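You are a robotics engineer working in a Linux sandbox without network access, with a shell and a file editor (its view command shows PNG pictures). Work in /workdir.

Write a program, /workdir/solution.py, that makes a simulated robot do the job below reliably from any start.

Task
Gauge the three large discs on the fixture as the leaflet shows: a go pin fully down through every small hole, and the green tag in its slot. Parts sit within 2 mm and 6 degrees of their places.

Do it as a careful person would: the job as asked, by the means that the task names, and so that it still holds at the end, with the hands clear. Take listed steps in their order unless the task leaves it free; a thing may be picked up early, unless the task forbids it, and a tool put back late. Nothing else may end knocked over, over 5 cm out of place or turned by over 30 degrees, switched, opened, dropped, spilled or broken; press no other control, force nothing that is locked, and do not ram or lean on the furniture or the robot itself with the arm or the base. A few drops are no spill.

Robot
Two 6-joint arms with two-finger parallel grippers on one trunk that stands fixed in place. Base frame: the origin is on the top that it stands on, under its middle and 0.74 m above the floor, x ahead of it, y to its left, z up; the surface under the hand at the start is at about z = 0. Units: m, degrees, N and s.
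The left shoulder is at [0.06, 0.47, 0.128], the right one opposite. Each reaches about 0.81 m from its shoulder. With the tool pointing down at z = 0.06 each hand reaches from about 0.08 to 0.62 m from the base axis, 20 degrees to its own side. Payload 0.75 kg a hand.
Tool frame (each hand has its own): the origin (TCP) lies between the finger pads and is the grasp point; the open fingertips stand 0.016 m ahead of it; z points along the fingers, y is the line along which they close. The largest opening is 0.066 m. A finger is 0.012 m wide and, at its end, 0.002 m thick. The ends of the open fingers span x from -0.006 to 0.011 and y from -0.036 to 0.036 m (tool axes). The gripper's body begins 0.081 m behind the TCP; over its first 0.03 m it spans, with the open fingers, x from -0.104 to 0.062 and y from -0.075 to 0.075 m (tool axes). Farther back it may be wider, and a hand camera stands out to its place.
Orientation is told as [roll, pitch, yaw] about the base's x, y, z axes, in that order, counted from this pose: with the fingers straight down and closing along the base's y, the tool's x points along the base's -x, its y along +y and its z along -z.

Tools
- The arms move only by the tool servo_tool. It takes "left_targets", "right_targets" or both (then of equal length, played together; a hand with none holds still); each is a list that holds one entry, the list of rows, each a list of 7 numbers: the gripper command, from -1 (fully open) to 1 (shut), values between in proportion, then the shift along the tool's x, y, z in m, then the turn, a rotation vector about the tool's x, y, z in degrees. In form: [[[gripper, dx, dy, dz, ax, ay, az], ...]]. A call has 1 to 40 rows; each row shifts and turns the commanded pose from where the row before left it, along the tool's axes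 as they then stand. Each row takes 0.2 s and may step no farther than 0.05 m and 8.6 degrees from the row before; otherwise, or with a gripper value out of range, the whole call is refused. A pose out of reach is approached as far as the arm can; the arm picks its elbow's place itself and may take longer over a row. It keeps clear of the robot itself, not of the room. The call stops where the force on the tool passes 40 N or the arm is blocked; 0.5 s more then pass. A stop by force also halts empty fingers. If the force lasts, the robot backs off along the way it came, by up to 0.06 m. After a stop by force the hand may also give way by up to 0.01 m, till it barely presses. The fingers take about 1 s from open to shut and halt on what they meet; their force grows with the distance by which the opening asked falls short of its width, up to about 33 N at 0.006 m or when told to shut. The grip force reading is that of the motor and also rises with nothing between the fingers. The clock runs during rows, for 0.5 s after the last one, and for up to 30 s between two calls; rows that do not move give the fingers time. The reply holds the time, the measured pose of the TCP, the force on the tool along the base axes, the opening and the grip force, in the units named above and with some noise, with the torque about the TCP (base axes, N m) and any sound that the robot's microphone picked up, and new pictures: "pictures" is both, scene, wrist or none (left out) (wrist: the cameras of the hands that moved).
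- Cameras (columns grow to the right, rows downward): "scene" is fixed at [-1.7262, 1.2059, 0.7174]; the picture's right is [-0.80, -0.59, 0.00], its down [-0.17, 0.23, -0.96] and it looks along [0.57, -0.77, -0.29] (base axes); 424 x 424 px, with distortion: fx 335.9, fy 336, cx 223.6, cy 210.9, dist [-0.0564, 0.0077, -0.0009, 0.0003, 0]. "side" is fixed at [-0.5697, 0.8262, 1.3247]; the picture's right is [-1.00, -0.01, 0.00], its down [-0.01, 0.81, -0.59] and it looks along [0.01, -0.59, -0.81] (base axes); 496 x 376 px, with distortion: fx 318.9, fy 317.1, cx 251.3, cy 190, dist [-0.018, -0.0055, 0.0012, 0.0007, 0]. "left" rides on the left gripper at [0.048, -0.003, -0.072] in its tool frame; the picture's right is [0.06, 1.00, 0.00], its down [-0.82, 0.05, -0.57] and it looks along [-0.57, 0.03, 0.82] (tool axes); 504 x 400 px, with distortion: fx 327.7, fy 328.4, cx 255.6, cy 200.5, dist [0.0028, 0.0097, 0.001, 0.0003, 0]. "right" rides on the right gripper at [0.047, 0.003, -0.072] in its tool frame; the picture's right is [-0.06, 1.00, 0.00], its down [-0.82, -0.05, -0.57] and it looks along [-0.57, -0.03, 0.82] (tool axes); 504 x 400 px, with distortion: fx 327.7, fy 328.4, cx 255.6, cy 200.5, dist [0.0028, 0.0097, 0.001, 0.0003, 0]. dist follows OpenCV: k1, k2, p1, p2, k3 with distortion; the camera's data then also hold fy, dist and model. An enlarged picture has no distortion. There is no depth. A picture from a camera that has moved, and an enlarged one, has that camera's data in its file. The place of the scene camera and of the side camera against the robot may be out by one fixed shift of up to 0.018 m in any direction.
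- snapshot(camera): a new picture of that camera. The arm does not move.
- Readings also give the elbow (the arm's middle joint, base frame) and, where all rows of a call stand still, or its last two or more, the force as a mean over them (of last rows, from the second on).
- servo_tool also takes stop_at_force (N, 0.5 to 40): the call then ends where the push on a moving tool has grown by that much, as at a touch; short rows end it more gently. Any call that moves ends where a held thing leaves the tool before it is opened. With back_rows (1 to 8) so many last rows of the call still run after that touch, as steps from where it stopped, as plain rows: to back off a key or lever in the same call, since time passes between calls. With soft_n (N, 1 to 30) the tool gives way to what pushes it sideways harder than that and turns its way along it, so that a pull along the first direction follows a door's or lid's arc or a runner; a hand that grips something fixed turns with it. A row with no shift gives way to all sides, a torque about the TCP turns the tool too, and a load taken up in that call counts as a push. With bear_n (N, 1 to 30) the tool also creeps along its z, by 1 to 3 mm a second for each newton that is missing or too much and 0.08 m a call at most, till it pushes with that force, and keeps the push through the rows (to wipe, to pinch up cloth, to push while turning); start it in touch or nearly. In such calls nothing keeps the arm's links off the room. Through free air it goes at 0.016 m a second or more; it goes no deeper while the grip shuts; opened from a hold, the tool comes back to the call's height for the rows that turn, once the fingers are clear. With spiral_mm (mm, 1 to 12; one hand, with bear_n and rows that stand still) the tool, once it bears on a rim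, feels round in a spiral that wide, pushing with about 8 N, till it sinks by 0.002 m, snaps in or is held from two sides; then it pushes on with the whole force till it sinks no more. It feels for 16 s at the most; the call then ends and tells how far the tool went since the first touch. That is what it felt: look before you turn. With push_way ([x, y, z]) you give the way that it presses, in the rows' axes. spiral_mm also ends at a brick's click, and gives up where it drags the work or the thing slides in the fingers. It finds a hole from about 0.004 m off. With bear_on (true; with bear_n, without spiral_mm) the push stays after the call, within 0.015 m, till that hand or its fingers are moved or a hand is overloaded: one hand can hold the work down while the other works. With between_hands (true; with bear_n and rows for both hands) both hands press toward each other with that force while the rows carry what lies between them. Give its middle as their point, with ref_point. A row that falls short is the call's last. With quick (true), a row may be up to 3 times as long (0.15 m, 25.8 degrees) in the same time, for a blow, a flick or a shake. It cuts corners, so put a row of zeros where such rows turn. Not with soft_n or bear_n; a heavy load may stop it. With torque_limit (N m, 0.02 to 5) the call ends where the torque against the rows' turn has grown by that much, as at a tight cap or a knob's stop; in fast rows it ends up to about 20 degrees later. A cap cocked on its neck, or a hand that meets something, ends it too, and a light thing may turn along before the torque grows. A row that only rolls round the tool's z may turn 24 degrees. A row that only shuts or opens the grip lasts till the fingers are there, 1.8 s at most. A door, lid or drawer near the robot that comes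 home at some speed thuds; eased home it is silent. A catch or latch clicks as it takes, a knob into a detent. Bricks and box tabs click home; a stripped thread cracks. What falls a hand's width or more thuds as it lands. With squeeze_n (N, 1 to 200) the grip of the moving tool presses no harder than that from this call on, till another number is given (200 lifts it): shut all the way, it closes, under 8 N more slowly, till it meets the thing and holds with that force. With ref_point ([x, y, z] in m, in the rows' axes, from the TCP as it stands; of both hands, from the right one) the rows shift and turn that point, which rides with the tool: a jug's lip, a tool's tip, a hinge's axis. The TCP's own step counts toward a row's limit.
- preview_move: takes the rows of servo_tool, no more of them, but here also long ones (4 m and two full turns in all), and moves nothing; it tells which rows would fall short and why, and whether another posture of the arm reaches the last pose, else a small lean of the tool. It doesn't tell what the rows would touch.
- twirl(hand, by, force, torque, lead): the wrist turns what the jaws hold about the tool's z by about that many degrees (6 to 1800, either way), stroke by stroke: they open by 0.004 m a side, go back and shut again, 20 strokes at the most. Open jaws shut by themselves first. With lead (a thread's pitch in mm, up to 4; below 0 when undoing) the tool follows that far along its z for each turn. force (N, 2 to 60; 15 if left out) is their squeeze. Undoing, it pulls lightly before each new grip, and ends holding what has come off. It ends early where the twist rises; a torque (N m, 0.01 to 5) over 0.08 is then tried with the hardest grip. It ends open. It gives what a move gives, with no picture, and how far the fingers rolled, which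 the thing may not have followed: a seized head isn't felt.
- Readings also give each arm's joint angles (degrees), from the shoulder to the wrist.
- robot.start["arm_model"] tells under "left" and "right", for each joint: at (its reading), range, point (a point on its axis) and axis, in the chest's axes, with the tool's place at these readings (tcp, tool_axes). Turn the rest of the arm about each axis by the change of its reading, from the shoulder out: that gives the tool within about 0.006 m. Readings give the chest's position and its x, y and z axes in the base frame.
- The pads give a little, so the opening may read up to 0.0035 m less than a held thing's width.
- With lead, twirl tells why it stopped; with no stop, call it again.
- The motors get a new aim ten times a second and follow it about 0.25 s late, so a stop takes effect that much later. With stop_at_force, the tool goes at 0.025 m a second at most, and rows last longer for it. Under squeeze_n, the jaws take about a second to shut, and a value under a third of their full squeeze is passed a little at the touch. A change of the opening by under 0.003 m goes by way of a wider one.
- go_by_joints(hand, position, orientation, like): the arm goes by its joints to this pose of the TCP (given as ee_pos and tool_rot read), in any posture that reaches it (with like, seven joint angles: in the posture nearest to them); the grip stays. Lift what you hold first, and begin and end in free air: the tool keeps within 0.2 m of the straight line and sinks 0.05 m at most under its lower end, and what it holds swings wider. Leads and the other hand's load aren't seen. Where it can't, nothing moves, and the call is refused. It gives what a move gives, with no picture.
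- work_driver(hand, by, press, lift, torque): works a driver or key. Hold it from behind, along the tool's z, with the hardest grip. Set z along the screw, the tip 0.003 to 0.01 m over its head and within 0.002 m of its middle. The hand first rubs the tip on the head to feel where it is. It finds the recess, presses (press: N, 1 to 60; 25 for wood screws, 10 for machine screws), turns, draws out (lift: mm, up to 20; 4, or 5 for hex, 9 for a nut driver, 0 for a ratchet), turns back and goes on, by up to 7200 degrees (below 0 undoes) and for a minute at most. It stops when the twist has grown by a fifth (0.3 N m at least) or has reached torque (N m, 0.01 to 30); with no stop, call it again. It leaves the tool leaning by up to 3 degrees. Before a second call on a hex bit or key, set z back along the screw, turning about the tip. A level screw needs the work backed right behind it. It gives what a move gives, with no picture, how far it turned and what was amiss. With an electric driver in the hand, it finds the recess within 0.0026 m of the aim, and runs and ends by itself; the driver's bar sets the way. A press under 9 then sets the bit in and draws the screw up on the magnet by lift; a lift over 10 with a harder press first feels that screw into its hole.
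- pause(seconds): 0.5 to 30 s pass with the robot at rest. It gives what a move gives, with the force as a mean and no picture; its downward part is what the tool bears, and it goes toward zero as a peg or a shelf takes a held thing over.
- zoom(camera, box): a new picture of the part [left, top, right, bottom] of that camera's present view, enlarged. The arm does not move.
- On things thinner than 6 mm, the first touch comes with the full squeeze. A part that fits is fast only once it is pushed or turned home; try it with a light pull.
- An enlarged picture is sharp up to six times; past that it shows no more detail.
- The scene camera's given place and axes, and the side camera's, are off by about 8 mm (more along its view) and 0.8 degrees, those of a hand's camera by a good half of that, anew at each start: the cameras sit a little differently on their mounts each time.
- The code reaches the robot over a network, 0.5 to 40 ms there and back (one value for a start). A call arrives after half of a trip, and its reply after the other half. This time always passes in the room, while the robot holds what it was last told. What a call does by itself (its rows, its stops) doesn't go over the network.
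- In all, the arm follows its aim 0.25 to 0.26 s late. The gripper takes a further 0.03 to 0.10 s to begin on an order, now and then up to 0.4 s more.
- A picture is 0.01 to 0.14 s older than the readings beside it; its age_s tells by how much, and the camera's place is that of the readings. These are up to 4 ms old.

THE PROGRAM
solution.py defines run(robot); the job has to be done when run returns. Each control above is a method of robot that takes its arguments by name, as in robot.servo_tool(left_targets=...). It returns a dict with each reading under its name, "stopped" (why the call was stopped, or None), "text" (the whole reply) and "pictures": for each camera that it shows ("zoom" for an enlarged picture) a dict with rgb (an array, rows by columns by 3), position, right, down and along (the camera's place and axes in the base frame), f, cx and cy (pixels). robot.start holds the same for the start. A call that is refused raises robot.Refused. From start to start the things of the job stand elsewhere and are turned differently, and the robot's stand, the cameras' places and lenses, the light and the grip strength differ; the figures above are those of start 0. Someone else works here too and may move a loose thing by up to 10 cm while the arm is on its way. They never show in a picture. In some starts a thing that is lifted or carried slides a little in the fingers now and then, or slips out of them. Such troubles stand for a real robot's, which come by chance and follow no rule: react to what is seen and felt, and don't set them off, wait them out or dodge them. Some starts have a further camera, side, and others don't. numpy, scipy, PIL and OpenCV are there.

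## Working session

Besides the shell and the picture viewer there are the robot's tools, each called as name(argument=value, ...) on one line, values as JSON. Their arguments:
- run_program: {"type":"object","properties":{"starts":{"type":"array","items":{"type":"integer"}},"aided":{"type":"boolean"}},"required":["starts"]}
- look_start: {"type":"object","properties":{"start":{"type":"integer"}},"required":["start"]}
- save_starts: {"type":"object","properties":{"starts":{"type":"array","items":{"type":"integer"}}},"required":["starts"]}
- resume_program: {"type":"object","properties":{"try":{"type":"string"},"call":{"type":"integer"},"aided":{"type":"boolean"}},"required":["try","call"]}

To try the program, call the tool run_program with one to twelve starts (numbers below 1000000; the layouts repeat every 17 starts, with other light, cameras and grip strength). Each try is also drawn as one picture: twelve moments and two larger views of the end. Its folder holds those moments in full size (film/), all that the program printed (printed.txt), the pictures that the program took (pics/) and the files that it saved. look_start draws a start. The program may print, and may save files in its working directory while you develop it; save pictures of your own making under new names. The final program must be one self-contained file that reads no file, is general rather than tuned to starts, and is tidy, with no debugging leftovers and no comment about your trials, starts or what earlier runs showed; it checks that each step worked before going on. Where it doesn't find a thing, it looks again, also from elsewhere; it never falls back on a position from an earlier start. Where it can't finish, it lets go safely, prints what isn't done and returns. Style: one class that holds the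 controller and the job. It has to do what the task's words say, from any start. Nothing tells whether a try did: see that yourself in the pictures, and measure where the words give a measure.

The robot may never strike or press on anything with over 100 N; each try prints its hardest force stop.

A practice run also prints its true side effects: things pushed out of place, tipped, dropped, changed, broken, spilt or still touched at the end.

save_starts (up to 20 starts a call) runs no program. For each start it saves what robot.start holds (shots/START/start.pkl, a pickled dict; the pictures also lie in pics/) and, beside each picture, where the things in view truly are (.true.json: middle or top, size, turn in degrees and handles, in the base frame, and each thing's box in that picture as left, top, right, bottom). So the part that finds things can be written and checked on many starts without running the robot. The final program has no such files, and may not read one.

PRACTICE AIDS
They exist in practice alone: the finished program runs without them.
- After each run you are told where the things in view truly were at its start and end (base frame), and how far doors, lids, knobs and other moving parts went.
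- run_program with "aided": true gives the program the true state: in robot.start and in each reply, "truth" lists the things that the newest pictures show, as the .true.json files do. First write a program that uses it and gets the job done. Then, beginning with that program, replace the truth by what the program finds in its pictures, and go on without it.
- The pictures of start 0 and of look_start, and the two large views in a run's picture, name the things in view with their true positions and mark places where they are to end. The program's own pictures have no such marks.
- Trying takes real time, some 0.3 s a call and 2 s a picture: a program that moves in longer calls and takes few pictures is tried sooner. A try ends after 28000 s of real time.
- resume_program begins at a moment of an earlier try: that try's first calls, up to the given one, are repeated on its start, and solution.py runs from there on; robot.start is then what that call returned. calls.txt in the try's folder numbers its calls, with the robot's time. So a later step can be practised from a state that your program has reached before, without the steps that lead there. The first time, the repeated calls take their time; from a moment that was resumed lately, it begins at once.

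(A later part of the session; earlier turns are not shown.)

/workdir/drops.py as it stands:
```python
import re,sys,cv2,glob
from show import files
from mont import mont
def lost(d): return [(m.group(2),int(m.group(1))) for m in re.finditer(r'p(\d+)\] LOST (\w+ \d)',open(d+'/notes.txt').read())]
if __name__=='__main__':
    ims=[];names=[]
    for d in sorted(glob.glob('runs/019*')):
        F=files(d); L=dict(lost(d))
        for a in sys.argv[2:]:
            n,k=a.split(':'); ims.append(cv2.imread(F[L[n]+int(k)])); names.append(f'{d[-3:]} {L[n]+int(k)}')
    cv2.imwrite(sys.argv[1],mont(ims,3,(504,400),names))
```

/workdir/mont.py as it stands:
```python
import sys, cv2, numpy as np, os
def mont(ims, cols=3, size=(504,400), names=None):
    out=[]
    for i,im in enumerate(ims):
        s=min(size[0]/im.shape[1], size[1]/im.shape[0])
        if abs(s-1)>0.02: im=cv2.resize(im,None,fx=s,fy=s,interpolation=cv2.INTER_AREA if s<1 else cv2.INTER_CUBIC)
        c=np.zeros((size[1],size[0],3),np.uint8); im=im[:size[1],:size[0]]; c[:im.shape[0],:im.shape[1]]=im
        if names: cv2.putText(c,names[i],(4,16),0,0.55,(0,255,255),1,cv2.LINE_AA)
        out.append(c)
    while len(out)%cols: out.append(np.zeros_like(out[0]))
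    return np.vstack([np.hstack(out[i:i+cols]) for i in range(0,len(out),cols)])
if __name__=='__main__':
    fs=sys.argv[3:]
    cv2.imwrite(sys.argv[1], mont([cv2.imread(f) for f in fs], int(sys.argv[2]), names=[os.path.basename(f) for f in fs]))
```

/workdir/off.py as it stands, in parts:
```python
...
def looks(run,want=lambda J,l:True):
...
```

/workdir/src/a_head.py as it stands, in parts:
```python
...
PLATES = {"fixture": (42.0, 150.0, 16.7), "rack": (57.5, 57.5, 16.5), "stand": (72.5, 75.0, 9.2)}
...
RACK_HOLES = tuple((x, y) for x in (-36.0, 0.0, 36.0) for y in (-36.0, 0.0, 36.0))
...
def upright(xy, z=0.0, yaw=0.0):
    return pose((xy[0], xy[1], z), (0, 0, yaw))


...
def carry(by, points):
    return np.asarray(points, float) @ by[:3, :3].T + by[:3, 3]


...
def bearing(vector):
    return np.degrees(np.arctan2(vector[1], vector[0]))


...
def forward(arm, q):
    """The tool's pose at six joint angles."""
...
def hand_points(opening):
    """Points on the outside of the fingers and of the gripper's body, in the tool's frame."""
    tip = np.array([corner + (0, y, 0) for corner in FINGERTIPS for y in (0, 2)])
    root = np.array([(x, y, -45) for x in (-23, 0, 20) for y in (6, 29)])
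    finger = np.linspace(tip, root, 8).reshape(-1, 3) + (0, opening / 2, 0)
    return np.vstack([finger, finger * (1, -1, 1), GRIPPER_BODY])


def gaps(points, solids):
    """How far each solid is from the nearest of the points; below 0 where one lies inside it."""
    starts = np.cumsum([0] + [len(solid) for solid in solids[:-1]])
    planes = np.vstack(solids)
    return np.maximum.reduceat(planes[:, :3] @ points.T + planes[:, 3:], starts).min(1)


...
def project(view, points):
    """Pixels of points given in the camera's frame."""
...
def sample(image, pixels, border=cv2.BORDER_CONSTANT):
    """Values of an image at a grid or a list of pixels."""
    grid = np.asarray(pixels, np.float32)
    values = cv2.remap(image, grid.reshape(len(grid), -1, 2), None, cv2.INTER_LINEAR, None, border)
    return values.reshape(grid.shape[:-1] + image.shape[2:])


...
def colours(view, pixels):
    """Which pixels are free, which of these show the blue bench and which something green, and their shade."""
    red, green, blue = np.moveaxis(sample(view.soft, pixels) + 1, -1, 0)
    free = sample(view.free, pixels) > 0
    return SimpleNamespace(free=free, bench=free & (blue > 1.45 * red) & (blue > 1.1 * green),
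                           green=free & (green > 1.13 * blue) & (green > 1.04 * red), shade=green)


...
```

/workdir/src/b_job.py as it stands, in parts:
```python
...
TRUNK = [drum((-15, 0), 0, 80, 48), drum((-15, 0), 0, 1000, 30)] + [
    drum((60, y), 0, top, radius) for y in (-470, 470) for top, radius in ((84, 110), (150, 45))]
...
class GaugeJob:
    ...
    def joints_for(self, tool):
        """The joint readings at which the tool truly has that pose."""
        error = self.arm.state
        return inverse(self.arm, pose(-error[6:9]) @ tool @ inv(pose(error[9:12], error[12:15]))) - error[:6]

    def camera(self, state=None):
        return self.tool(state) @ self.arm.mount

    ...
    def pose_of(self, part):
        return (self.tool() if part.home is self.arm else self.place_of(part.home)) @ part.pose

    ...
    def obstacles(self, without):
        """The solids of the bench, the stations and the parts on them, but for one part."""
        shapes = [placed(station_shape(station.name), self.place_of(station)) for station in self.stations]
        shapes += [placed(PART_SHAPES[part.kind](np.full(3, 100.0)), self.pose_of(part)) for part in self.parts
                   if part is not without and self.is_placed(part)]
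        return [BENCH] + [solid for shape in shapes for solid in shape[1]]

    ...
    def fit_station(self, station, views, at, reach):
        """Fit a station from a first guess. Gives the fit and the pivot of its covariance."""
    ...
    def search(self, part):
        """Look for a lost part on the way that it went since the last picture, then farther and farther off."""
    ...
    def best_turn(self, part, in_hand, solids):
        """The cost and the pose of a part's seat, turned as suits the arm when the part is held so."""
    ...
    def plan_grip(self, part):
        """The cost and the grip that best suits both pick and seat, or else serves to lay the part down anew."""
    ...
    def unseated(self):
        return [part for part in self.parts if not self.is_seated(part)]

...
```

View /workdir/my/b1.png

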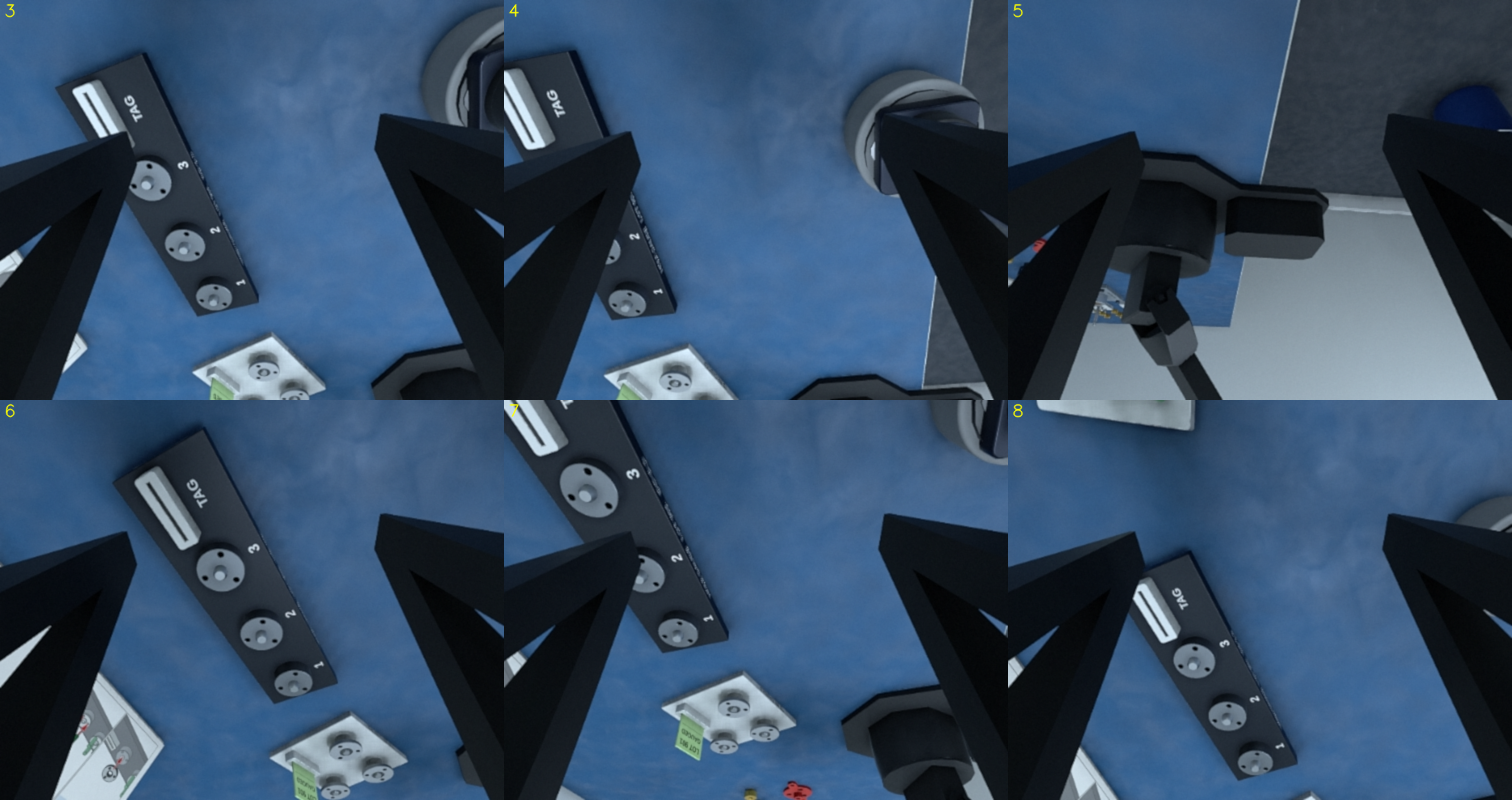

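View /workdir/my/b2.png

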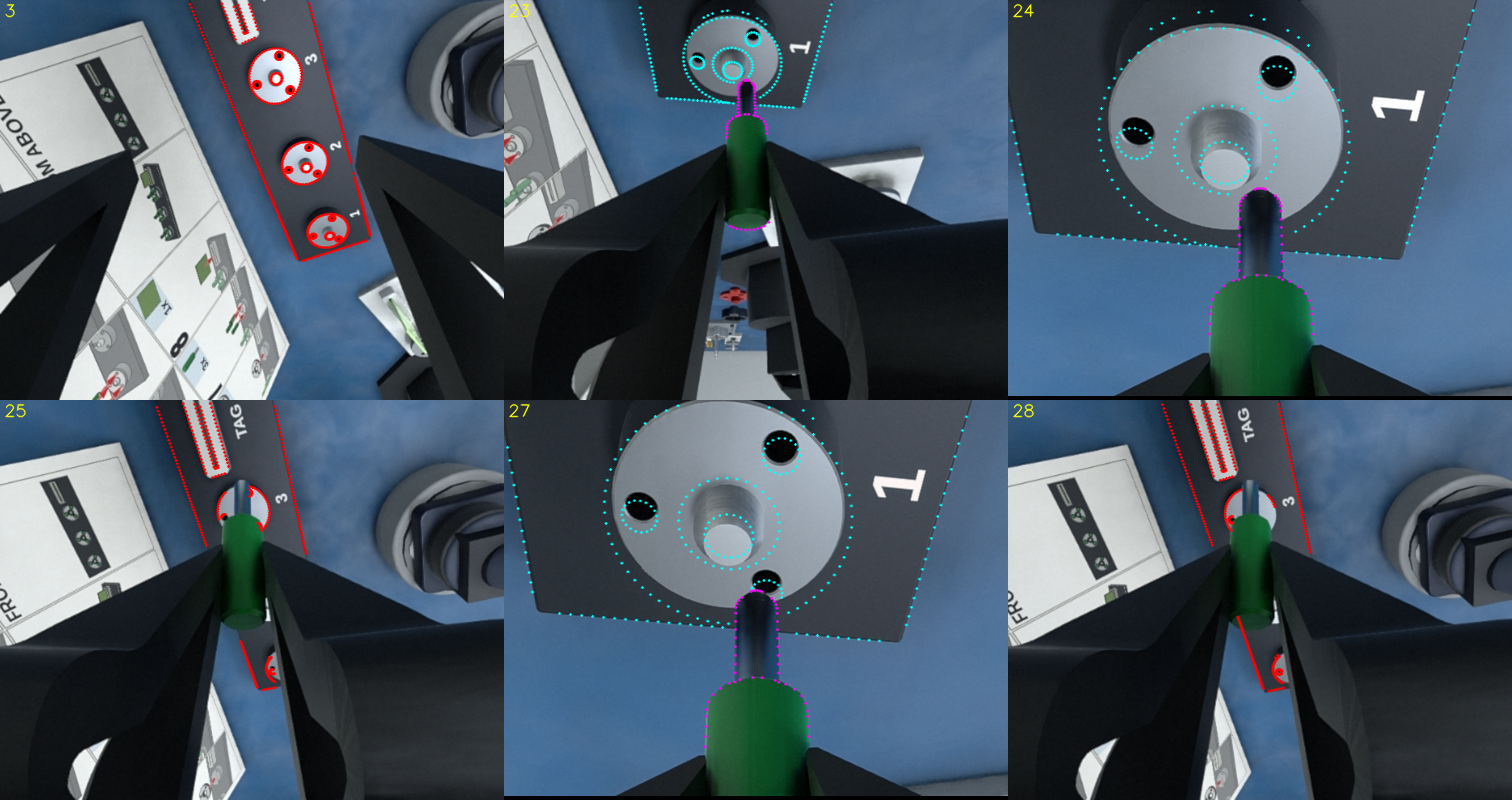

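```bash
cd /workdir && cat > t25.py <<'EOF'
from off import *
from mont import mont
ims=[];names=[]
for run,ids in (('026_start212',(3,6)),('026_start210',(5,6,7,8))):
    for J,V,l in looks(run,lambda J,l:l['ids'][-1] in ids):
        v=V[0]; c=colours(v,np.indices(v.free.shape[::-1]).T); im=v.rgb[...,::-1].clip(0,255).astype(np.uint8).copy(); 
        im[::2,::2][c.bench[::2,::2]]=(0,255,255); ims.append(im); names.append(run[-3:]+' %d'%v.id)
cv2.imwrite('my/a.png',mont(ims,3,(504,400),names))
EOF
python3 t25.py; ls shots | wc -l; ls shots | tr '\n' ' '; ls shots/0 shots/0/pics; grep -l plate_candidates t*.py g*.py
```

```text
17
0 1 10 11 12 13 14 15 16 2 3 4 5 6 7 8 9 shots/0:
pics
start.pkl

shots/0/pics:
000_left.json
000_left.png
000_left.true.json
000_right.json
000_right.png
000_right.true.json
000_scene.json
000_scene.png
000_scene.true.json
000_side.json
000_side.png
000_side.true.json
t1.py
```

View /workdir/my/a.png

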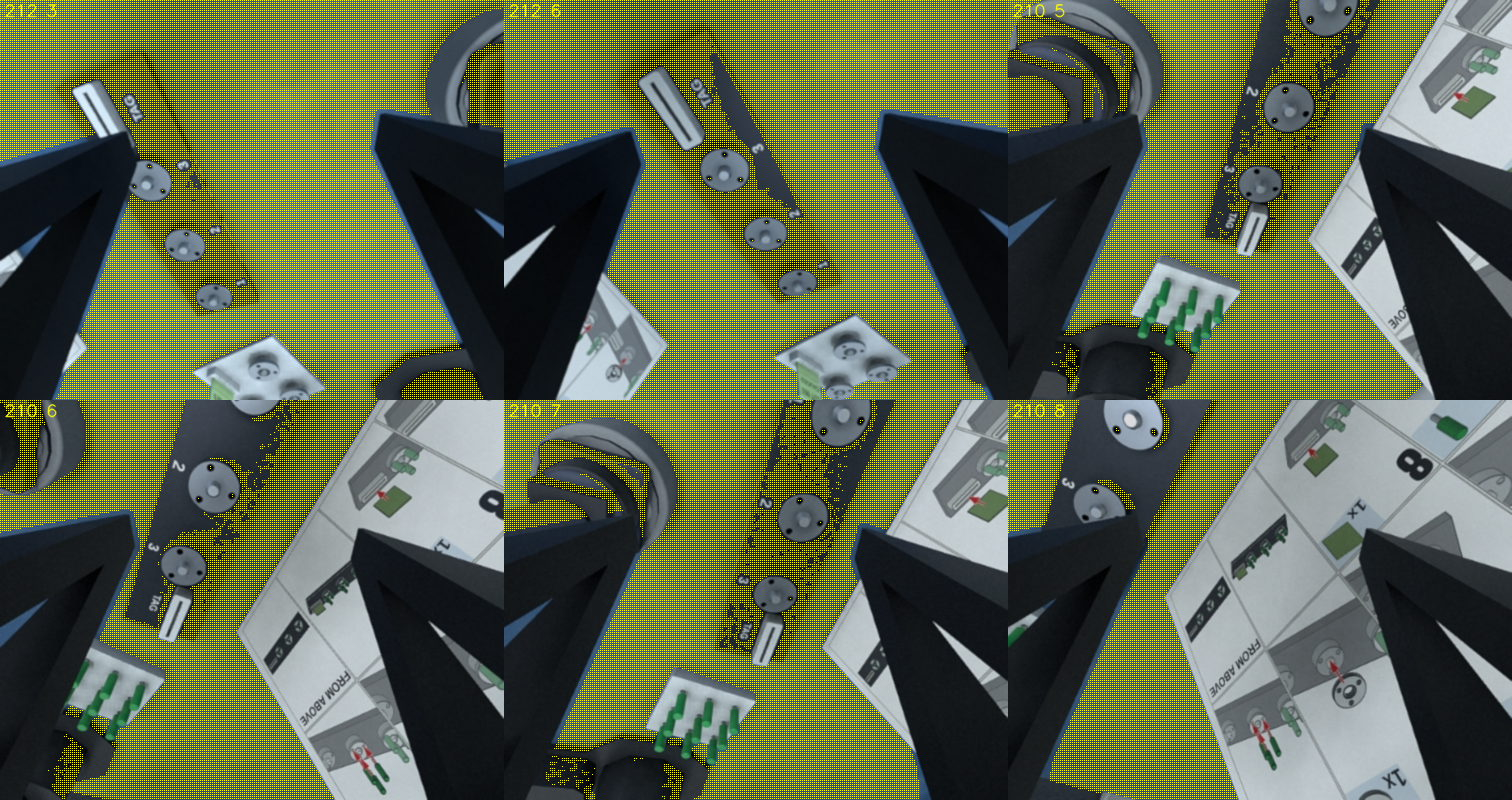

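```bash
cd /workdir && cat > t26.py <<'EOF'
"""colour figures of bench, plates and green parts in the survey pictures"""
from off import *
import re
out=[];done=set()
for d in sorted(glob.glob('runs/0*'),reverse=True):
    s=int(d.split('start')[1])
    if s in done or int(d[5:8])<10: continue
    try: N=open(d+'/notes.txt').read().splitlines(); L=list(looks(d,lambda J,l:l['ids'][-1]<=9 and not any(p.tries for p in J.parts)))
    except Exception as e: continue
    if not L: continue
    done.add(s)
    for J,V,l in L:
        v=V[0]; m=[re.search(r'see \w+ (\w+) .* at \[([^]]*)\]',x) for x in N if x.split()[1]=='p%d]'%v.id and ' see ' in x]
        lg=np.log(v.soft+1); ch=np.dstack([lg[...,2]-lg[...,0],lg[...,2]-lg[...,1],v.soft[...,1]]); c=colours(v,np.indices(v.free.shape[::-1]).T)
        row=dict(s=s,id=v.id,arm=J.arm.name,run=d,bench=np.median(ch[c.bench],0),b5=np.percentile(ch[c.bench][:,0],10),frac=c.bench.sum()/c.free.sum(),fing=np.median(ch[~c.free],0))
        if m:
            name=m[0].group(1); x,y,yaw=map(float,m[0].group(2).split()); st=getattr(J,name)
            fit,_=J.fit_station(st,V,inv(J.camera())@upright((x,y),0,yaw),40)
            hx,hy,top=PLATES[name]; g=np.array([(a*hx,b*hy,top) for a in np.linspace(-.9,.9,15) for b in np.linspace(-.9,.9,15)]); u=project(v,carry(fit.pose,g)); ok=sample(v.free,u)>0
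            row.update(name=name,plate=np.median(sample(ch,u)[ok],0),at=fit.pose,share=fit.share)
            if name=='rack': u=project(v,carry(fit.pose,[(*xy,40) for xy in RACK_HOLES])); row['green']=np.median(sample(ch,u),0)
            if name=='stand': u=project(v,carry(fit.pose,[(40,-38+k,30) for k in range(-15,16,3)])); row['green']=np.median(sample(ch,u),0)
        out.append(row)
pickle.dump(out,open('my/col.pkl','wb'))
P=lambda a:np.percentile(a,[0,10,50,90,100],axis=0).T.round(2).tolist()
print(len(done),len(out)); print('bench',P([r['bench'] for r in out])); print('frac',P([r['frac'] for r in out])); print('b10-bench',P([r['b5']-r['bench'][0] for r in out])); print('fing-bench',P([r['fing']-r['bench'] for r in out]))
for n in PLATES:
    R=[r for r in out if r.get('name')==n and r['share']>.6]
    print(n,len(R),P([r['plate'] for r in R])); print('  minus bench',P([r['plate'][:2]-r['bench'][:2] for r in R]),'shade ratio',P([r['plate'][2]/r['bench'][2] for r in R]))
    if n!='fixture': print('  green',P([r['green'] for r in R]),'\n  minus bench',P([r['green'][:2]-r['bench'][:2] for r in R]))
EOF
OMP_NUM_THREADS=1 python3 t26.py
```

```text
Traceback (most recent call last):
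  File "/workdir/t26.py", line 15, in <module>
    row=dict(s=s,id=v.id,arm=J.arm.name,run=d,bench=np.median(ch[c.bench],0),b5=np.percentile(ch[c.bench][:,0],10),frac=c.bench.sum()/c.free.sum(),fing=np.median(ch[~c.free],0))
                             ^^^^^
AttributeError: 'GaugeJob' object has no attribute 'arm'. Did you mean: 'arms'?
```

```bash
cd /workdir && sed -i 's/    if not L: continue/    if not L or not hasattr(L[0][0],"arm") or not hasattr(L[0][0].parts[0],"astray"): continue/' t26.py && OMP_NUM_THREADS=1 python3 t26.py
```

```text
66 269
bench [[0.44, 0.54, 0.64, 0.73, 0.82], [0.17, 0.22, 0.26, 0.31, 0.36], [64.85, 78.24, 94.42, 109.92, 136.39]]
frac [0.3, 0.52, 0.67, 0.82, 0.93]
b10-bench [-0.36, -0.16, -0.11, -0.09, -0.05]
fing-bench [[-0.71, -0.61, -0.51, -0.42, -0.21], [-0.32, -0.28, -0.23, -0.19, -0.09], [-98.8, -80.51, -68.74, -56.92, -48.23]]
fixture 130 [[-0.12, 0.05, 0.15, 0.26, 0.35], [-0.06, 0.02, 0.07, 0.12, 0.19], [25.42, 38.33, 53.24, 72.17, 104.12]]
  minus bench [[-0.59, -0.54, -0.47, -0.43, -0.39], [-0.24, -0.21, -0.19, -0.17, -0.15]] shade ratio [0.39, 0.44, 0.54, 0.8, 0.9]
rack 65 [[-0.14, -0.09, -0.01, 0.06, 0.09], [-0.12, -0.07, -0.04, 0.0, 0.02], [123.29, 159.98, 186.31, 213.22, 254.64]]
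  minus bench [[-0.71, -0.68, -0.61, -0.58, -0.55], [-0.32, -0.31, -0.3, -0.29, -0.26]] shade ratio [1.63, 1.7, 1.88, 2.15, 2.29]
  green [[0.02, 0.12, 0.21, 0.3, 0.42], [-0.63, -0.57, -0.49, -0.4, 0.11], [19.92, 110.49, 136.43, 179.17, 211.02]] 
  minus bench [[-0.53, -0.5, -0.38, -0.32, -0.29], [-0.88, -0.8, -0.74, -0.69, -0.12]]
stand 65 [[-0.22, -0.08, -0.0, 0.07, 0.11], [-0.13, -0.06, -0.03, 0.01, 0.04], [135.17, 148.92, 180.79, 216.98, 252.06]]
  minus bench [[-0.74, -0.71, -0.66, -0.61, -0.59], [-0.31, -0.31, -0.29, -0.28, -0.27]] shade ratio [1.74, 1.81, 1.95, 2.4, 2.52]
  green [[-0.41, -0.21, -0.12, 0.02, 0.23], [-0.48, -0.35, -0.27, -0.15, 0.11], [20.85, 112.58, 156.7, 186.53, 204.3]] 
  minus bench [[-0.87, -0.84, -0.78, -0.69, -0.44], [-0.65, -0.61, -0.54, -0.47, -0.17]]
```

```bash
cd /workdir && for f in runs/0*/notes.txt; do awk -v f=$f '/=====/{s=1} s&&/FIND (rack|stand)/{print f,$0}' $f; done | head; cat t20.py; cat t19.py; grep -m1 "PLAN right pin" runs/*_start{12,29,114,216}/notes.txt | sed -E 's/ +/ /g' | cut -c1-190;  grep -m3 "PLAN.*pin" runs/*_start{12,29}/notes.txt | sed -E 's/ +/ /g' | cut -c1-190
```

```text
runs/011_start33/notes.txt [197 p53] FIND rack
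runs/011_start33/notes.txt [400 p99] FIND rack
runs/011_start33/notes.txt [453 p112] FIND rack
runs/011_start33/notes.txt [457 p114] FIND rack
runs/011_start33/notes.txt [461 p116] FIND rack
runs/011_start33/notes.txt [465 p118] FIND rack
runs/011_start33/notes.txt [469 p120] FIND rack
runs/011_start33/notes.txt [473 p122] FIND rack
runs/011_start33/notes.txt [477 p124] FIND rack
runs/011_start33/notes.txt [481 p126] FIND rack
from off import *
import off
np.set_printoptions(precision=0)
for J,V,l in looks('021_start201',lambda J,l:l['ids'][0]==51):
    p=J.parts[4]; J.failed_grips=[]; print(p.astray,J.pose_of(p)[:3,3],J.arm.trim,J.arm.state[:15])
    keep=[]; old=off.cheapest; off.cheapest=lambda o:(keep.append(o),old(o))[1]
    t=time.time(); J.plan_grip(p); print(time.time()-t); S=J.obstacles(p)
    for c,g in sorted(keep[-1],key=lambda o:o[0])[:10]:
        t=J.pose_of(p)@g; q=J.joints_for(t)+J.arm.trim
        print(round(c,1),'lean',round(bearing(-inv(g)[[2,0],2])),'skew',round(57*inv(g)[1,2]),'hd',round(bearing(t[:,1])-90),'tilt',round(180-tilt(t)),q,'trunk',gaps(carry(forward(J.arm,q),hand_points(62)),TRUNK).min().round(),'gap',np.sort(gaps(carry(t,hand_points(62)),S))[:3],'place',round(J.best_turn(p,inv(g),S)[0],1))
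import pickle,glob,sys,numpy as np
exec(open('src/a_head.py').read()+open('src/b_job.py').read())
np.set_printoptions(suppress=True,precision=0,linewidth=200)
ROB=[drum((-15,0),0,80,48),drum((-15,0),0,1000,30)]+[drum((60,y),0,top,r) for y in (-470,470) for top,r in ((84,110),(150,45))]
for d in sorted(glob.glob('runs/021*')+glob.glob('runs/018*')):
    L=pickle.load(open(d+'/log.pkl','rb'))['log']; rec=[]
    for i,(a,b) in enumerate(zip(L,L[1:])):
        if b['call'][0]!='servo_tool' or 'aims' not in a: continue
        (k,v),=b['call'][1].items(); aim=a['aims'][k[:-8]]; g=[]
        for row in v[0]:
            aim=aim@pose(1000*np.array(row[1:4]),row[4:]); g.append(gaps(carry(aim,hand_points((1-row[0])*33)),ROB))
        g=np.array(g)
        if 'body' in b['text']: print('   ',i+1,b['stack'][-4],g.min(1)[-4:],len(g),b['text'].split('row ')[1][:3])
        else: rec.append((g.min(0),i+1,[s for s in b['stack'] if s not in('spied','_','<lambda>')][-4:-2]))
    G=np.array([r[0] for r in rec]); print(d,G.min(0),rec[G.min(1).argmin()][1:])
runs/026_start216/notes.txt:[50 p16] PLAN right pin cost 13.67 lean -10.0 heading 67.95 q [ 69. -27. 153. 0. 64. 1.] strain 3.33 gap 2.27
runs/013_start12/notes.txt:[47 p16] PLAN pin cost 5.46 lean -20.0 heading 77.62 q [ 73. -17. 148. -2. 69. -4.] strain 0.55 gap 3.18
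runs/013_start12/notes.txt:[81 p24] PLAN pin cost 2.54 lean 0.0 heading 57.81 q [ 57. -31. 155. 0. 56. -1.] strain 0.59 gap 4.44
runs/013_start12/notes.txt:[157 p44] PLAN pin cost 1.74 lean 5.0 heading 77.81 q [ 76. -33. 156. 0. 52. -2.] strain 0.42 gap 5.47
runs/017_start12/notes.txt:[1 p0] PLAN pin cost 0.61 lean 10.0 heading 58.29 q [ 55. -27. 153. 1. 44. -4.] strain 0.1 gap 11.92
runs/018_start29/notes.txt:[49 p16] PLAN pin cost 5.37 lean -20.0 heading 77.25 q [ 73. -17. 148. -2. 69. -4.] strain 0.53 gap 3.58
runs/018_start29/notes.txt:[122 p32] PLAN pin cost 2.32 lean 0.0 heading 57.73 q [ 57. -32. 155. 0. 56. -1.] strain 0.5 gap 4.84
runs/018_start29/notes.txt:[161 p40] PLAN pin cost 1.6 lean 5.0 heading 77.87 q [ 76. -33. 156. 0. 52. -2.] strain 0.36 gap 5.57
```

```bash
cd /workdir && cat > t20.py <<'EOF'
"""t20.py RUN PIC: grip options of the first unseated part"""
from off import *
import off
np.set_printoptions(precision=0)
for J,V,l in looks(sys.argv[1],lambda J,l:l['ids'][-1]==int(sys.argv[2])):
    p=J.unseated()[0]; J.failed_grips=[]; print(p.name,p.astray,J.pose_of(p)[:3,3],J.arm.trim,J.arm.state[:15])
    keep=[]; old=off.cheapest; off.cheapest=lambda o:(keep.append(o),old(o))[1]
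    t=time.time(); J.plan_grip(p); print(time.time()-t); S=J.obstacles(p); O=keep[-1]; seen=set()
    for c,g in sorted(O,key=lambda o:o[0]):
        t=J.pose_of(p)@g; q=J.joints_for(t)+J.arm.trim; lean=round(bearing(-inv(g)[[2,0],2]))
        if lean in seen: continue
        seen.add(lean)
        print(round(c,1),'lean',lean,'hd',round(bearing(t[:,1])-90),q,'trunk',gaps(carry(forward(J.arm,q),hand_points(p.style.opening)),TRUNK).min().round(),'gap',np.sort(gaps(carry(t,hand_points(p.style.opening)),S))[:3],'place',round(J.best_turn(p,inv(g),S)[0],1))
EOF
python3 t20.py 026_start216 17; python3 t20.py 018_start29 17
```

```text
pin 1 False [ 104. -357.    5.] [0. 0. 0. 0. 0. 0.] [ 0.  0. -0. -2. -1.  1. -0. -0. -1. -0.  0.  0.  0. -0.  0.]
0.6807043552398682
13.7 lean -10 hd 68 [ 69. -27. 153.   2.  65.  -1.] trunk -2.0 gap [ 2.  9. 16.] place 1.3
15.3 lean -15 hd 68 [ 68. -22. 151.   2.  68.  -1.] trunk -2.0 gap [ 1.  8. 16.] place 1.4
17.0 lean -5 hd 68 [ 69. -32. 156.   2.  63.  -1.] trunk -4.0 gap [ 4. 11. 16.] place 1.0
17.2 lean -20 hd 68 [ 68. -18. 148.   2.  71.  -1.] trunk -3.0 gap [-1.  6. 14.] place 1.5
24.8 lean 0 hd 68 [ 69. -37. 158.   2.  61.  -1.] trunk -6.0 gap [ 5. 12. 16.] place 0.3
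34.6 lean 5 hd 68 [ 69. -43. 161.   2.  59.  -0.] trunk -8.0 gap [ 6. 14. 16.] place 0.2
53.8 lean 10 hd 68 [ 69. -49. 163.   1.  57.  -0.] trunk -10.0 gap [ 7. 16. 16.] place 0.2
93.4 lean 15 hd 68 [ 69. -55. 166.   1.  56.   0.] trunk -13.0 gap [ 8. 15. 17.] place 0.2
122.1 lean 25 hd -192 [  37.  -24.  155.   22.   69. -143.] trunk -16.0 gap [ 6.  7. 10.] place 0.1
126.9 lean 30 hd -202 [  29.  -23.  156.   26.   71. -144.] trunk -17.0 gap [ 4. 10. 13.] place 0.1
139.7 lean 45 hd -202 [  18.   -9.  153.   30.   77. -158.] trunk -17.0 gap [-2. 12. 12.] place 0.2
141.0 lean 20 hd -192 [  42.  -28.  156.   19.   67. -137.] trunk -17.0 gap [ 7.  8. 10.] place 0.2
150.8 lean 40 hd -202 [  21.  -14.  154.   29.   75. -154.] trunk -18.0 gap [-1. 12. 13.] place 0.2
165.1 lean 35 hd -202 [  24.  -19.  155.   28.   73. -149.] trunk -18.0 gap [ 1. 11. 13.] place 0.2
pin 1 False [ 102. -354.    5.] [0. 0. 0. 0. 0. 0.] [ 0.  0. -0. -1. -2.  2. -0. -0. -1. -0.  0.  0.  0. -0.  0.]
0.9702115058898926
11.7 lean -10 hd 67 [ 69. -27. 153.   2.  65.  -0.] trunk -1.0 gap [ 2.  9. 16.] place 1.4
13.2 lean -15 hd 67 [ 69. -22. 150.   2.  68.  -0.] trunk -1.0 gap [ 1.  8. 16.] place 1.5
14.4 lean -5 hd 67 [ 69. -32. 155.   2.  63.   0.] trunk -3.0 gap [ 4. 11. 16.] place 1.1
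14.7 lean -20 hd 77 [ 73. -17. 148.  -0.  71.  -6.] trunk -2.0 gap [ 4.  6. 14.] place 1.5
21.8 lean 0 hd 77 [ 70. -37. 158.   1.  61.  -9.] trunk -6.0 gap [ 5. 14. 16.] place 0.4
31.3 lean 5 hd 77 [ 69. -42. 160.   2.  58. -11.] trunk -8.0 gap [ 6. 15. 16.] place 0.2
47.7 lean 10 hd 77 [ 67. -48. 163.   3.  57. -13.] trunk -10.0 gap [ 6. 16. 17.] place 0.2
68.8 lean 45 hd -193 [  25.   -7.  151.   27.   78. -160.] trunk -13.0 gap [ 1. 10. 10.] place 0.2
81.1 lean 15 hd 77 [ 65. -54. 165.   5.  55. -17.] trunk -12.0 gap [ 6. 15. 17.] place 0.2
81.6 lean 40 hd -193 [  27.  -12.  152.   27.   76. -157.] trunk -14.0 gap [ 2.  9. 11.] place 0.2
88.9 lean 35 hd -193 [  30.  -16.  153.   25.   73. -153.] trunk -15.0 gap [ 3.  9. 10.] place 0.2
101.9 lean 30 hd -193 [  33.  -21.  154.   24.   71. -148.] trunk -15.0 gap [ 4.  8. 10.] place 0.1
108.4 lean 25 hd -193 [  38.  -25.  155.   22.   69. -142.] trunk -16.0 gap [ 6.  7. 10.] place 0.1
123.4 lean 20 hd -193 [  43.  -29.  156.   19.   67. -136.] trunk -16.0 gap [ 7.  8. 10.] place 0.2
```

```bash
cd /workdir && cat src/e7.py; ls runs/022* runs/023*; head -30 runs/022_start201/printed.txt; grep -l "preview" runs/*/calls.txt; cat t12.py
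```

```text
def experiment(self):
    import time
    arm = self.arm; rob = self.robot.robot; rng = np.random.default_rng(0); out = []
    def ask(t):
        step = twist(inv(arm.aim) @ t)
        try:
            r = rob.preview_move(**{arm.name + "_targets": [[np.r_[-1, step[:3] / 1000, step[3:]].tolist()]]})
        except rob.Refused as e:
            r = dict(text="REFUSED " + str(e))
        if len(out) < 3: print({k: v for k, v in r.items() if k != "pictures"})
        out.append((t, r["text"]))
    t0 = time.time()
    self.travel(hand_pose((300, 330, 120), -30, 0))
    while len(out) < 700:
        r = rng.uniform(105, 215); a = -30 + rng.uniform(-25, 25)
        p = np.r_[arm.shoulder[:2] + r * towards(a), rng.uniform(5, 130)]
        t = pose(p, (*(rng.uniform(0, 50) * towards(rng.uniform(0, 360))), 0)) @ hand_pose((0, 0, 0), a + rng.uniform(-150, 150), 0)
        q = inverse(arm, t)
        if np.all(q > JOINT_LOW) and np.all(q < JOINT_HIGH): ask(t)
    self.travel(hand_pose((200, 130, 120), -70, 0))
    while len(out) < 1100:
        r = rng.uniform(50, 190); a = rng.uniform(-30, 110)
        p = np.r_[r * towards(a), rng.uniform(5, 130)]
        t = pose(p, (*(rng.uniform(0, 50) * towards(rng.uniform(0, 360))), 0)) @ hand_pose((0, 0, 0), -80 + rng.uniform(-150, 150), 0)
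        q = inverse(arm, t)
        if np.all(q > JOINT_LOW) and np.all(q < JOINT_HIGH): ask(t)
    pickle.dump(out, open("prev.pkl", "wb")); print(time.time() - t0)
runs/022_start201:
calls.txt
film
film.png
log.pkl
notes.txt
pics
prev.pkl
printed.txt
solution.py

runs/023_start201:
calls.txt
film
film.png
log.pkl
notes.txt
pics
printed.txt
solution.py
{'stopped': None, 'text': "left hand would fall short: row 1 (row 1: the arm would meet the robot's body; short by 0.008 m and 6.0 degrees; no clear posture reaches the last pose from here; it does with the tool turned by [2.0, 15.0, 0.0] degrees about the base axes)", 'left hand would fall short': "row 1 (row 1: the arm would meet the robot's body; short by 0.008 m and 6.0 degrees; no clear posture reaches the last pose from here; it does with the tool turned by [2.0, 15.0, 0.0] degrees about the base axes)", 'truth': [{'name': 'gauged tag', 'centre': [0.256, 0.317, 0.041], 'size': [0.05, 0.002, 0.056], 'yaw': -99.0, 'tilt': 0, 'foot_top_z': [0.013, 0.069]}, {'name': 'large flange disc', 'centre': [0.193, 0.405, 0.027], 'size': [0.044, 0.044, 0.005], 'yaw': -47.0, 'tilt': 0, 'foot_top_z': [0.024, 0.029]}, {'name': 'large flange disc', 'centre': [0.181, 0.326, 0.027], 'size': [0.044, 0.044, 0.005], 'yaw': 16.0, 'tilt': 0, 'foot_top_z': [0.024, 0.029]}, {'name': 'large flange disc', 'centre': [0.267, 0.394, 0.027], 'size': [0.044, 0.044, 0.005], 'yaw': -91.0, 'tilt': 0, 'foot_top_z': [0.024, 0.029]}, {'name': 'go pin', 'centre': [0.3, -0.219, 0.03], 'size': [0.012, 0.012, 0.05], 'yaw': -95.0, 'tilt': 0, 'foot_top_z': [0.005, 0.055]}, {'name': 'go pin', 'centre': [0.297, -0.254, 0.03], 'size': [0.012, 0.012, 0.05], 'yaw': -95.0, 'tilt': 0, 'foot_top_z': [0.005, 0.055]}, {'name': 'go pin', 'centre': [0.293, -0.29, 0.03], 'size':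 [0.012, 0.012, 0.05], 'yaw': -95.0, 'tilt': 0, 'foot_top_z': [0.005, 0.055]}, {'name': 'disc stand', 'centre': [0.222, 0.36, 0.016], 'size': [0.15, 0.145, 0.031], 'yaw': -99.0, 'tilt': 0, 'foot_top_z': [0.0, 0.031]}, {'name': 'pin rack', 'centre': [0.261, -0.251, 0.009], 'size': [0.115, 0.115, 0.017], 'yaw': -95.0, 'tilt': 0, 'foot_top_z': [0.0, 0.017]}, {'name': 'leaflet', 'centre': [0.437, 0.062, 0.133], 'size': [0.42, 0.193, 0.265], 'yaw': -88.0, 'tilt': 0, 'foot_top_z': [0.0, 0.265]}, {'name': 'gauge fixture', 'centre': [0.158, 0.04, 0.02], 'size': [0.3, 0.084, 0.04], 'yaw': -90.0, 'tilt': 0, 'foot_top_z': [0.0, 0.04]}, {'name': 'thumb nut', 'centre': [0.228, 0.655, 0.008], 'size': [0.026, 0.026, 0.016], 'yaw': -90.0, 'tilt': 0, 'foot_top_z': [0.0, 0.016]}, {'name': 'gearbox cover', 'centre': [0.133, 0.685, 0.008], 'size': [0.104, 0.06, 0.016], 'yaw': -86.0, 'tilt': 0, 'foot_top_z': [0.0, 0.016]}, {'name': 'thumb nut', 'centre': [0.228, 0.72, 0.008], 'size': [0.026, 0.026, 0.016], 'yaw': -90.0, 'tilt': 0, 'foot_top_z': [0.0, 0.016]}]}
{'stopped': None, 'text': "left hand would fall short: row 1 (row 1: the arm would meet the robot's body; short by 0.009 m and 9.0 degrees; no clear posture reaches the last pose from here; it does with the tool turned by [10.0, 1.0, 11.0] degrees about the base axes)", 'left hand would fall short': "row 1 (row 1: the arm would meet the robot's body; short by 0.009 m and 9.0 degrees; no clear posture reaches the last pose from here; it does with the tool turned by [10.0, 1.0, 11.0] degrees about the base axes)", 'truth': [{'name': 'gauged tag', 'centre': [0.256, 0.317, 0.041], 'size': [0.05, 0.002, 0.056], 'yaw': -99.0, 'tilt': 0, 'foot_top_z': [0.013, 0.069]}, {'name': 'large flange disc', 'centre': [0.193, 0.405, 0.027], 'size': [0.044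, 0.044, 0.005], 'yaw': -47.0, 'tilt': 0, 'foot_top_z': [0.024, 0.029]}, {'name': 'large flange disc', 'centre': [0.181, 0.326, 0.027], 'size': [0.044, 0.044, 0.005], 'yaw': 16.0, 'tilt': 0, 'foot_top_z': [0.024, 0.029]}, {'name': 'large flange disc', 'centre': [0.267, 0.394, 0.027], 'size': [0.044, 0.044, 0.005], 'yaw': -91.0, 'tilt': 0, 'foot_top_z': [0.024, 0.029]}, {'name': 'go pin', 'centre': [0.3, -0.219, 0.03], 'size': [0.012, 0.012, 0.05], 'yaw': -95.0, 'tilt': 0, 'foot_top_z': [0.005, 0.055]}, {'name': 'go pin', 'centre': [0.297, -0.254, 0.03], 'size': [0.012, 0.012, 0.05], 'yaw': -95.0, 'tilt': 0, 'foot_top_z': [0.005, 0.055]}, {'name': 'go pin', 'centre': [0.293, -0.29, 0.03], 'size': [0.012, 0.012, 0.05], 'yaw': -95.0, 'tilt': 0, 'foot_top_z': [0.005, 0.055]}, {'name': 'disc stand', 'centre': [0.222, 0.36, 0.016], 'size': [0.15, 0.145, 0.031], 'yaw': -99.0, 'tilt': 0, 'foot_top_z': [0.0, 0.031]}, {'name': 'pin rack', 'centre': [0.261, -0.251, 0.009], 'size': [0.115, 0.115, 0.017], 'yaw': -95.0, 'tilt': 0, 'foot_top_z': [0.0, 0.017]}, {'name': 'leaflet', 'centre': [0.437, 0.062, 0.133], 'size': [0.42, 0.193, 0.265], 'yaw': -88.0, 'tilt': 0, 'foot_top_z': [0.0, 0.265]}, {'name': 'gauge fixture', 'centre': [0.158, 0.04, 0.02], 'size': [0.3, 0.084, 0.04], 'yaw': -90.0, 'tilt': 0, 'foot_top_z': [0.0, 0.04]}, {'name': 'thumb nut', 'centre': [0.228, 0.655, 0.008], 'size': [0.026, 0.026, 0.016], 'yaw': -90.0, 'tilt': 0, 'foot_top_z': [0.0, 0.016]}, {'name': 'gearbox cover', 'centre': [0.133, 0.685, 0.008], 'size': [0.104, 0.06, 0.016], 'yaw': -86.0, 'tilt': 0, 'foot_top_z': [0.0, 0.016]}, {'name': 'thumb nut', 'centre': [0.228, 0.72, 0.008], 'size': [0.026, 0.026, 0.016], 'yaw': -90.0, 'tilt': 0, 'foot_top_z': [0.0, 0.016]}]}
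{'stopped': None, 'text': 'every row is in reach', 'every row is in reach': '', 'truth': [{'name': 'gauged tag', 'centre': [0.256, 0.317, 0.041], 'size': [0.05, 0.002, 0.056], 'yaw': -99.0, 'tilt': 0, 'foot_top_z': [0.013, 0.069]}, {'name': 'large flange disc', 'centre': [0.193, 0.405, 0.027], 'size': [0.044, 0.044, 0.005], 'yaw': -47.0, 'tilt': 0, 'foot_top_z': [0.024, 0.029]}, {'name': 'large flange disc', 'centre': [0.181, 0.326, 0.027], 'size': [0.044, 0.044, 0.005], 'yaw': 16.0, 'tilt': 0, 'foot_top_z': [0.024, 0.029]}, {'name': 'large flange disc', 'centre': [0.267, 0.394, 0.027], 'size': [0.044, 0.044, 0.005], 'yaw': -91.0, 'tilt': 0, 'foot_top_z': [0.024, 0.029]}, {'name': 'go pin', 'centre': [0.3, -0.219, 0.03], 'size': [0.012, 0.012, 0.05], 'yaw': -95.0, 'tilt': 0, 'foot_top_z': [0.005, 0.055]}, {'name': 'go pin', 'centre': [0.297, -0.254, 0.03], 'size': [0.012, 0.012, 0.05], 'yaw': -95.0, 'tilt': 0, 'foot_top_z': [0.005, 0.055]}, {'name': 'go pin', 'centre': [0.293, -0.29, 0.03], 'size': [0.012, 0.012, 0.05], 'yaw': -95.0, 'tilt': 0, 'foot_top_z': [0.005, 0.055]}, {'name': 'disc stand', 'centre': [0.222, 0.36, 0.016], 'size': [0.15, 0.145, 0.031], 'yaw': -99.0, 'tilt': 0, 'foot_top_z': [0.0, 0.031]}, {'name': 'pin rack', 'centre': [0.261, -0.251, 0.009], 'size': [0.115, 0.115, 0.017], 'yaw': -95.0, 'tilt': 0, 'foot_top_z': [0.0, 0.017]}, {'name': 'leaflet', 'centre': [0.437, 0.062, 0.133], 'size': [0.42, 0.193, 0.265], 'yaw': -88.0, 'tilt': 0, 'foot_top_z': [0.0, 0.265]}, {'name': 'gauge fixture', 'centre': [0.158, 0.04, 0.02], 'size': [0.3, 0.084, 0.04], 'yaw': -90.0, 'tilt': 0, 'foot_top_z': [0.0, 0.04]}, {'name': 'thumb nut', 'centre': [0.228, 0.655, 0.008], 'size': [0.026, 0.026, 0.016], 'yaw': -90.0, 'tilt': 0, 'foot_top_z': [0.0, 0.016]}, {'name': 'gearbox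 cover', 'centre': [0.133, 0.685, 0.008], 'size': [0.104, 0.06, 0.016], 'yaw': -86.0, 'tilt': 0, 'foot_top_z': [0.0, 0.016]}, {'name': 'thumb nut', 'centre': [0.228, 0.72, 0.008], 'size': [0.026, 0.026, 0.016], 'yaw': -90.0, 'tilt': 0, 'foot_top_z': [0.0, 0.016]}]}
200.54029035568237
calls 2 pictures 0 time 34.5
runs/006_start5/calls.txt
runs/006_start8/calls.txt
runs/009_start2/calls.txt
runs/010_start4/calls.txt
runs/022_start201/calls.txt
from off import *
from drops import lost
from mont import mont
from multiprocessing import Pool
def one(a):
    d,name,k=a; L=dict(lost(d))
    for J,V,l in looks(d,lambda J,l:l['ids'][0]==L[name]+k):
        p=[p for p in J.parts if p.name==name][0]; p.turn_known=False
        cam=J.camera(); around=carry(cam,(0,-42,280)); around[2]=16; t=time.time(); sc,w=J.spot(p,V,around,192); v=V[0]
        if w is None: return cv2.resize(v.rgb[...,::-1].clip(0,255).astype(np.uint8),(250,250)),f'{d[-3:]} {name} none {time.time()-t:.0f}s'
        p.turn_known=True; f=SimpleNamespace(pose=inv(cam)@w); w=w@MIDDLES[p.kind]; im=draw(v,J.part_shape(p,f.pose),f.pose,2.5); u=project(v,(f.pose@MIDDLES[p.kind])[:3,3])*2.5
        return cv2.getRectSubPix(im,(250,250),tuple(map(float,u))),f'{d[-3:]} {name} {sc:.2f} {w[:3,3].round()} tilt {tilt(w):.0f} {time.time()-t:.0f}s'
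if __name__=='__main__':
    R=Pool(2).map(one,[(d,n,1) for n in sys.argv[1:] for d in sorted(glob.glob('runs/019*'))],1)
    print('\n'.join(r[1] for r in R)); cv2.imwrite('my/a.png',mont([r[0] for r in R],6,(250,250),[r[1][:15] for r in R]))
```

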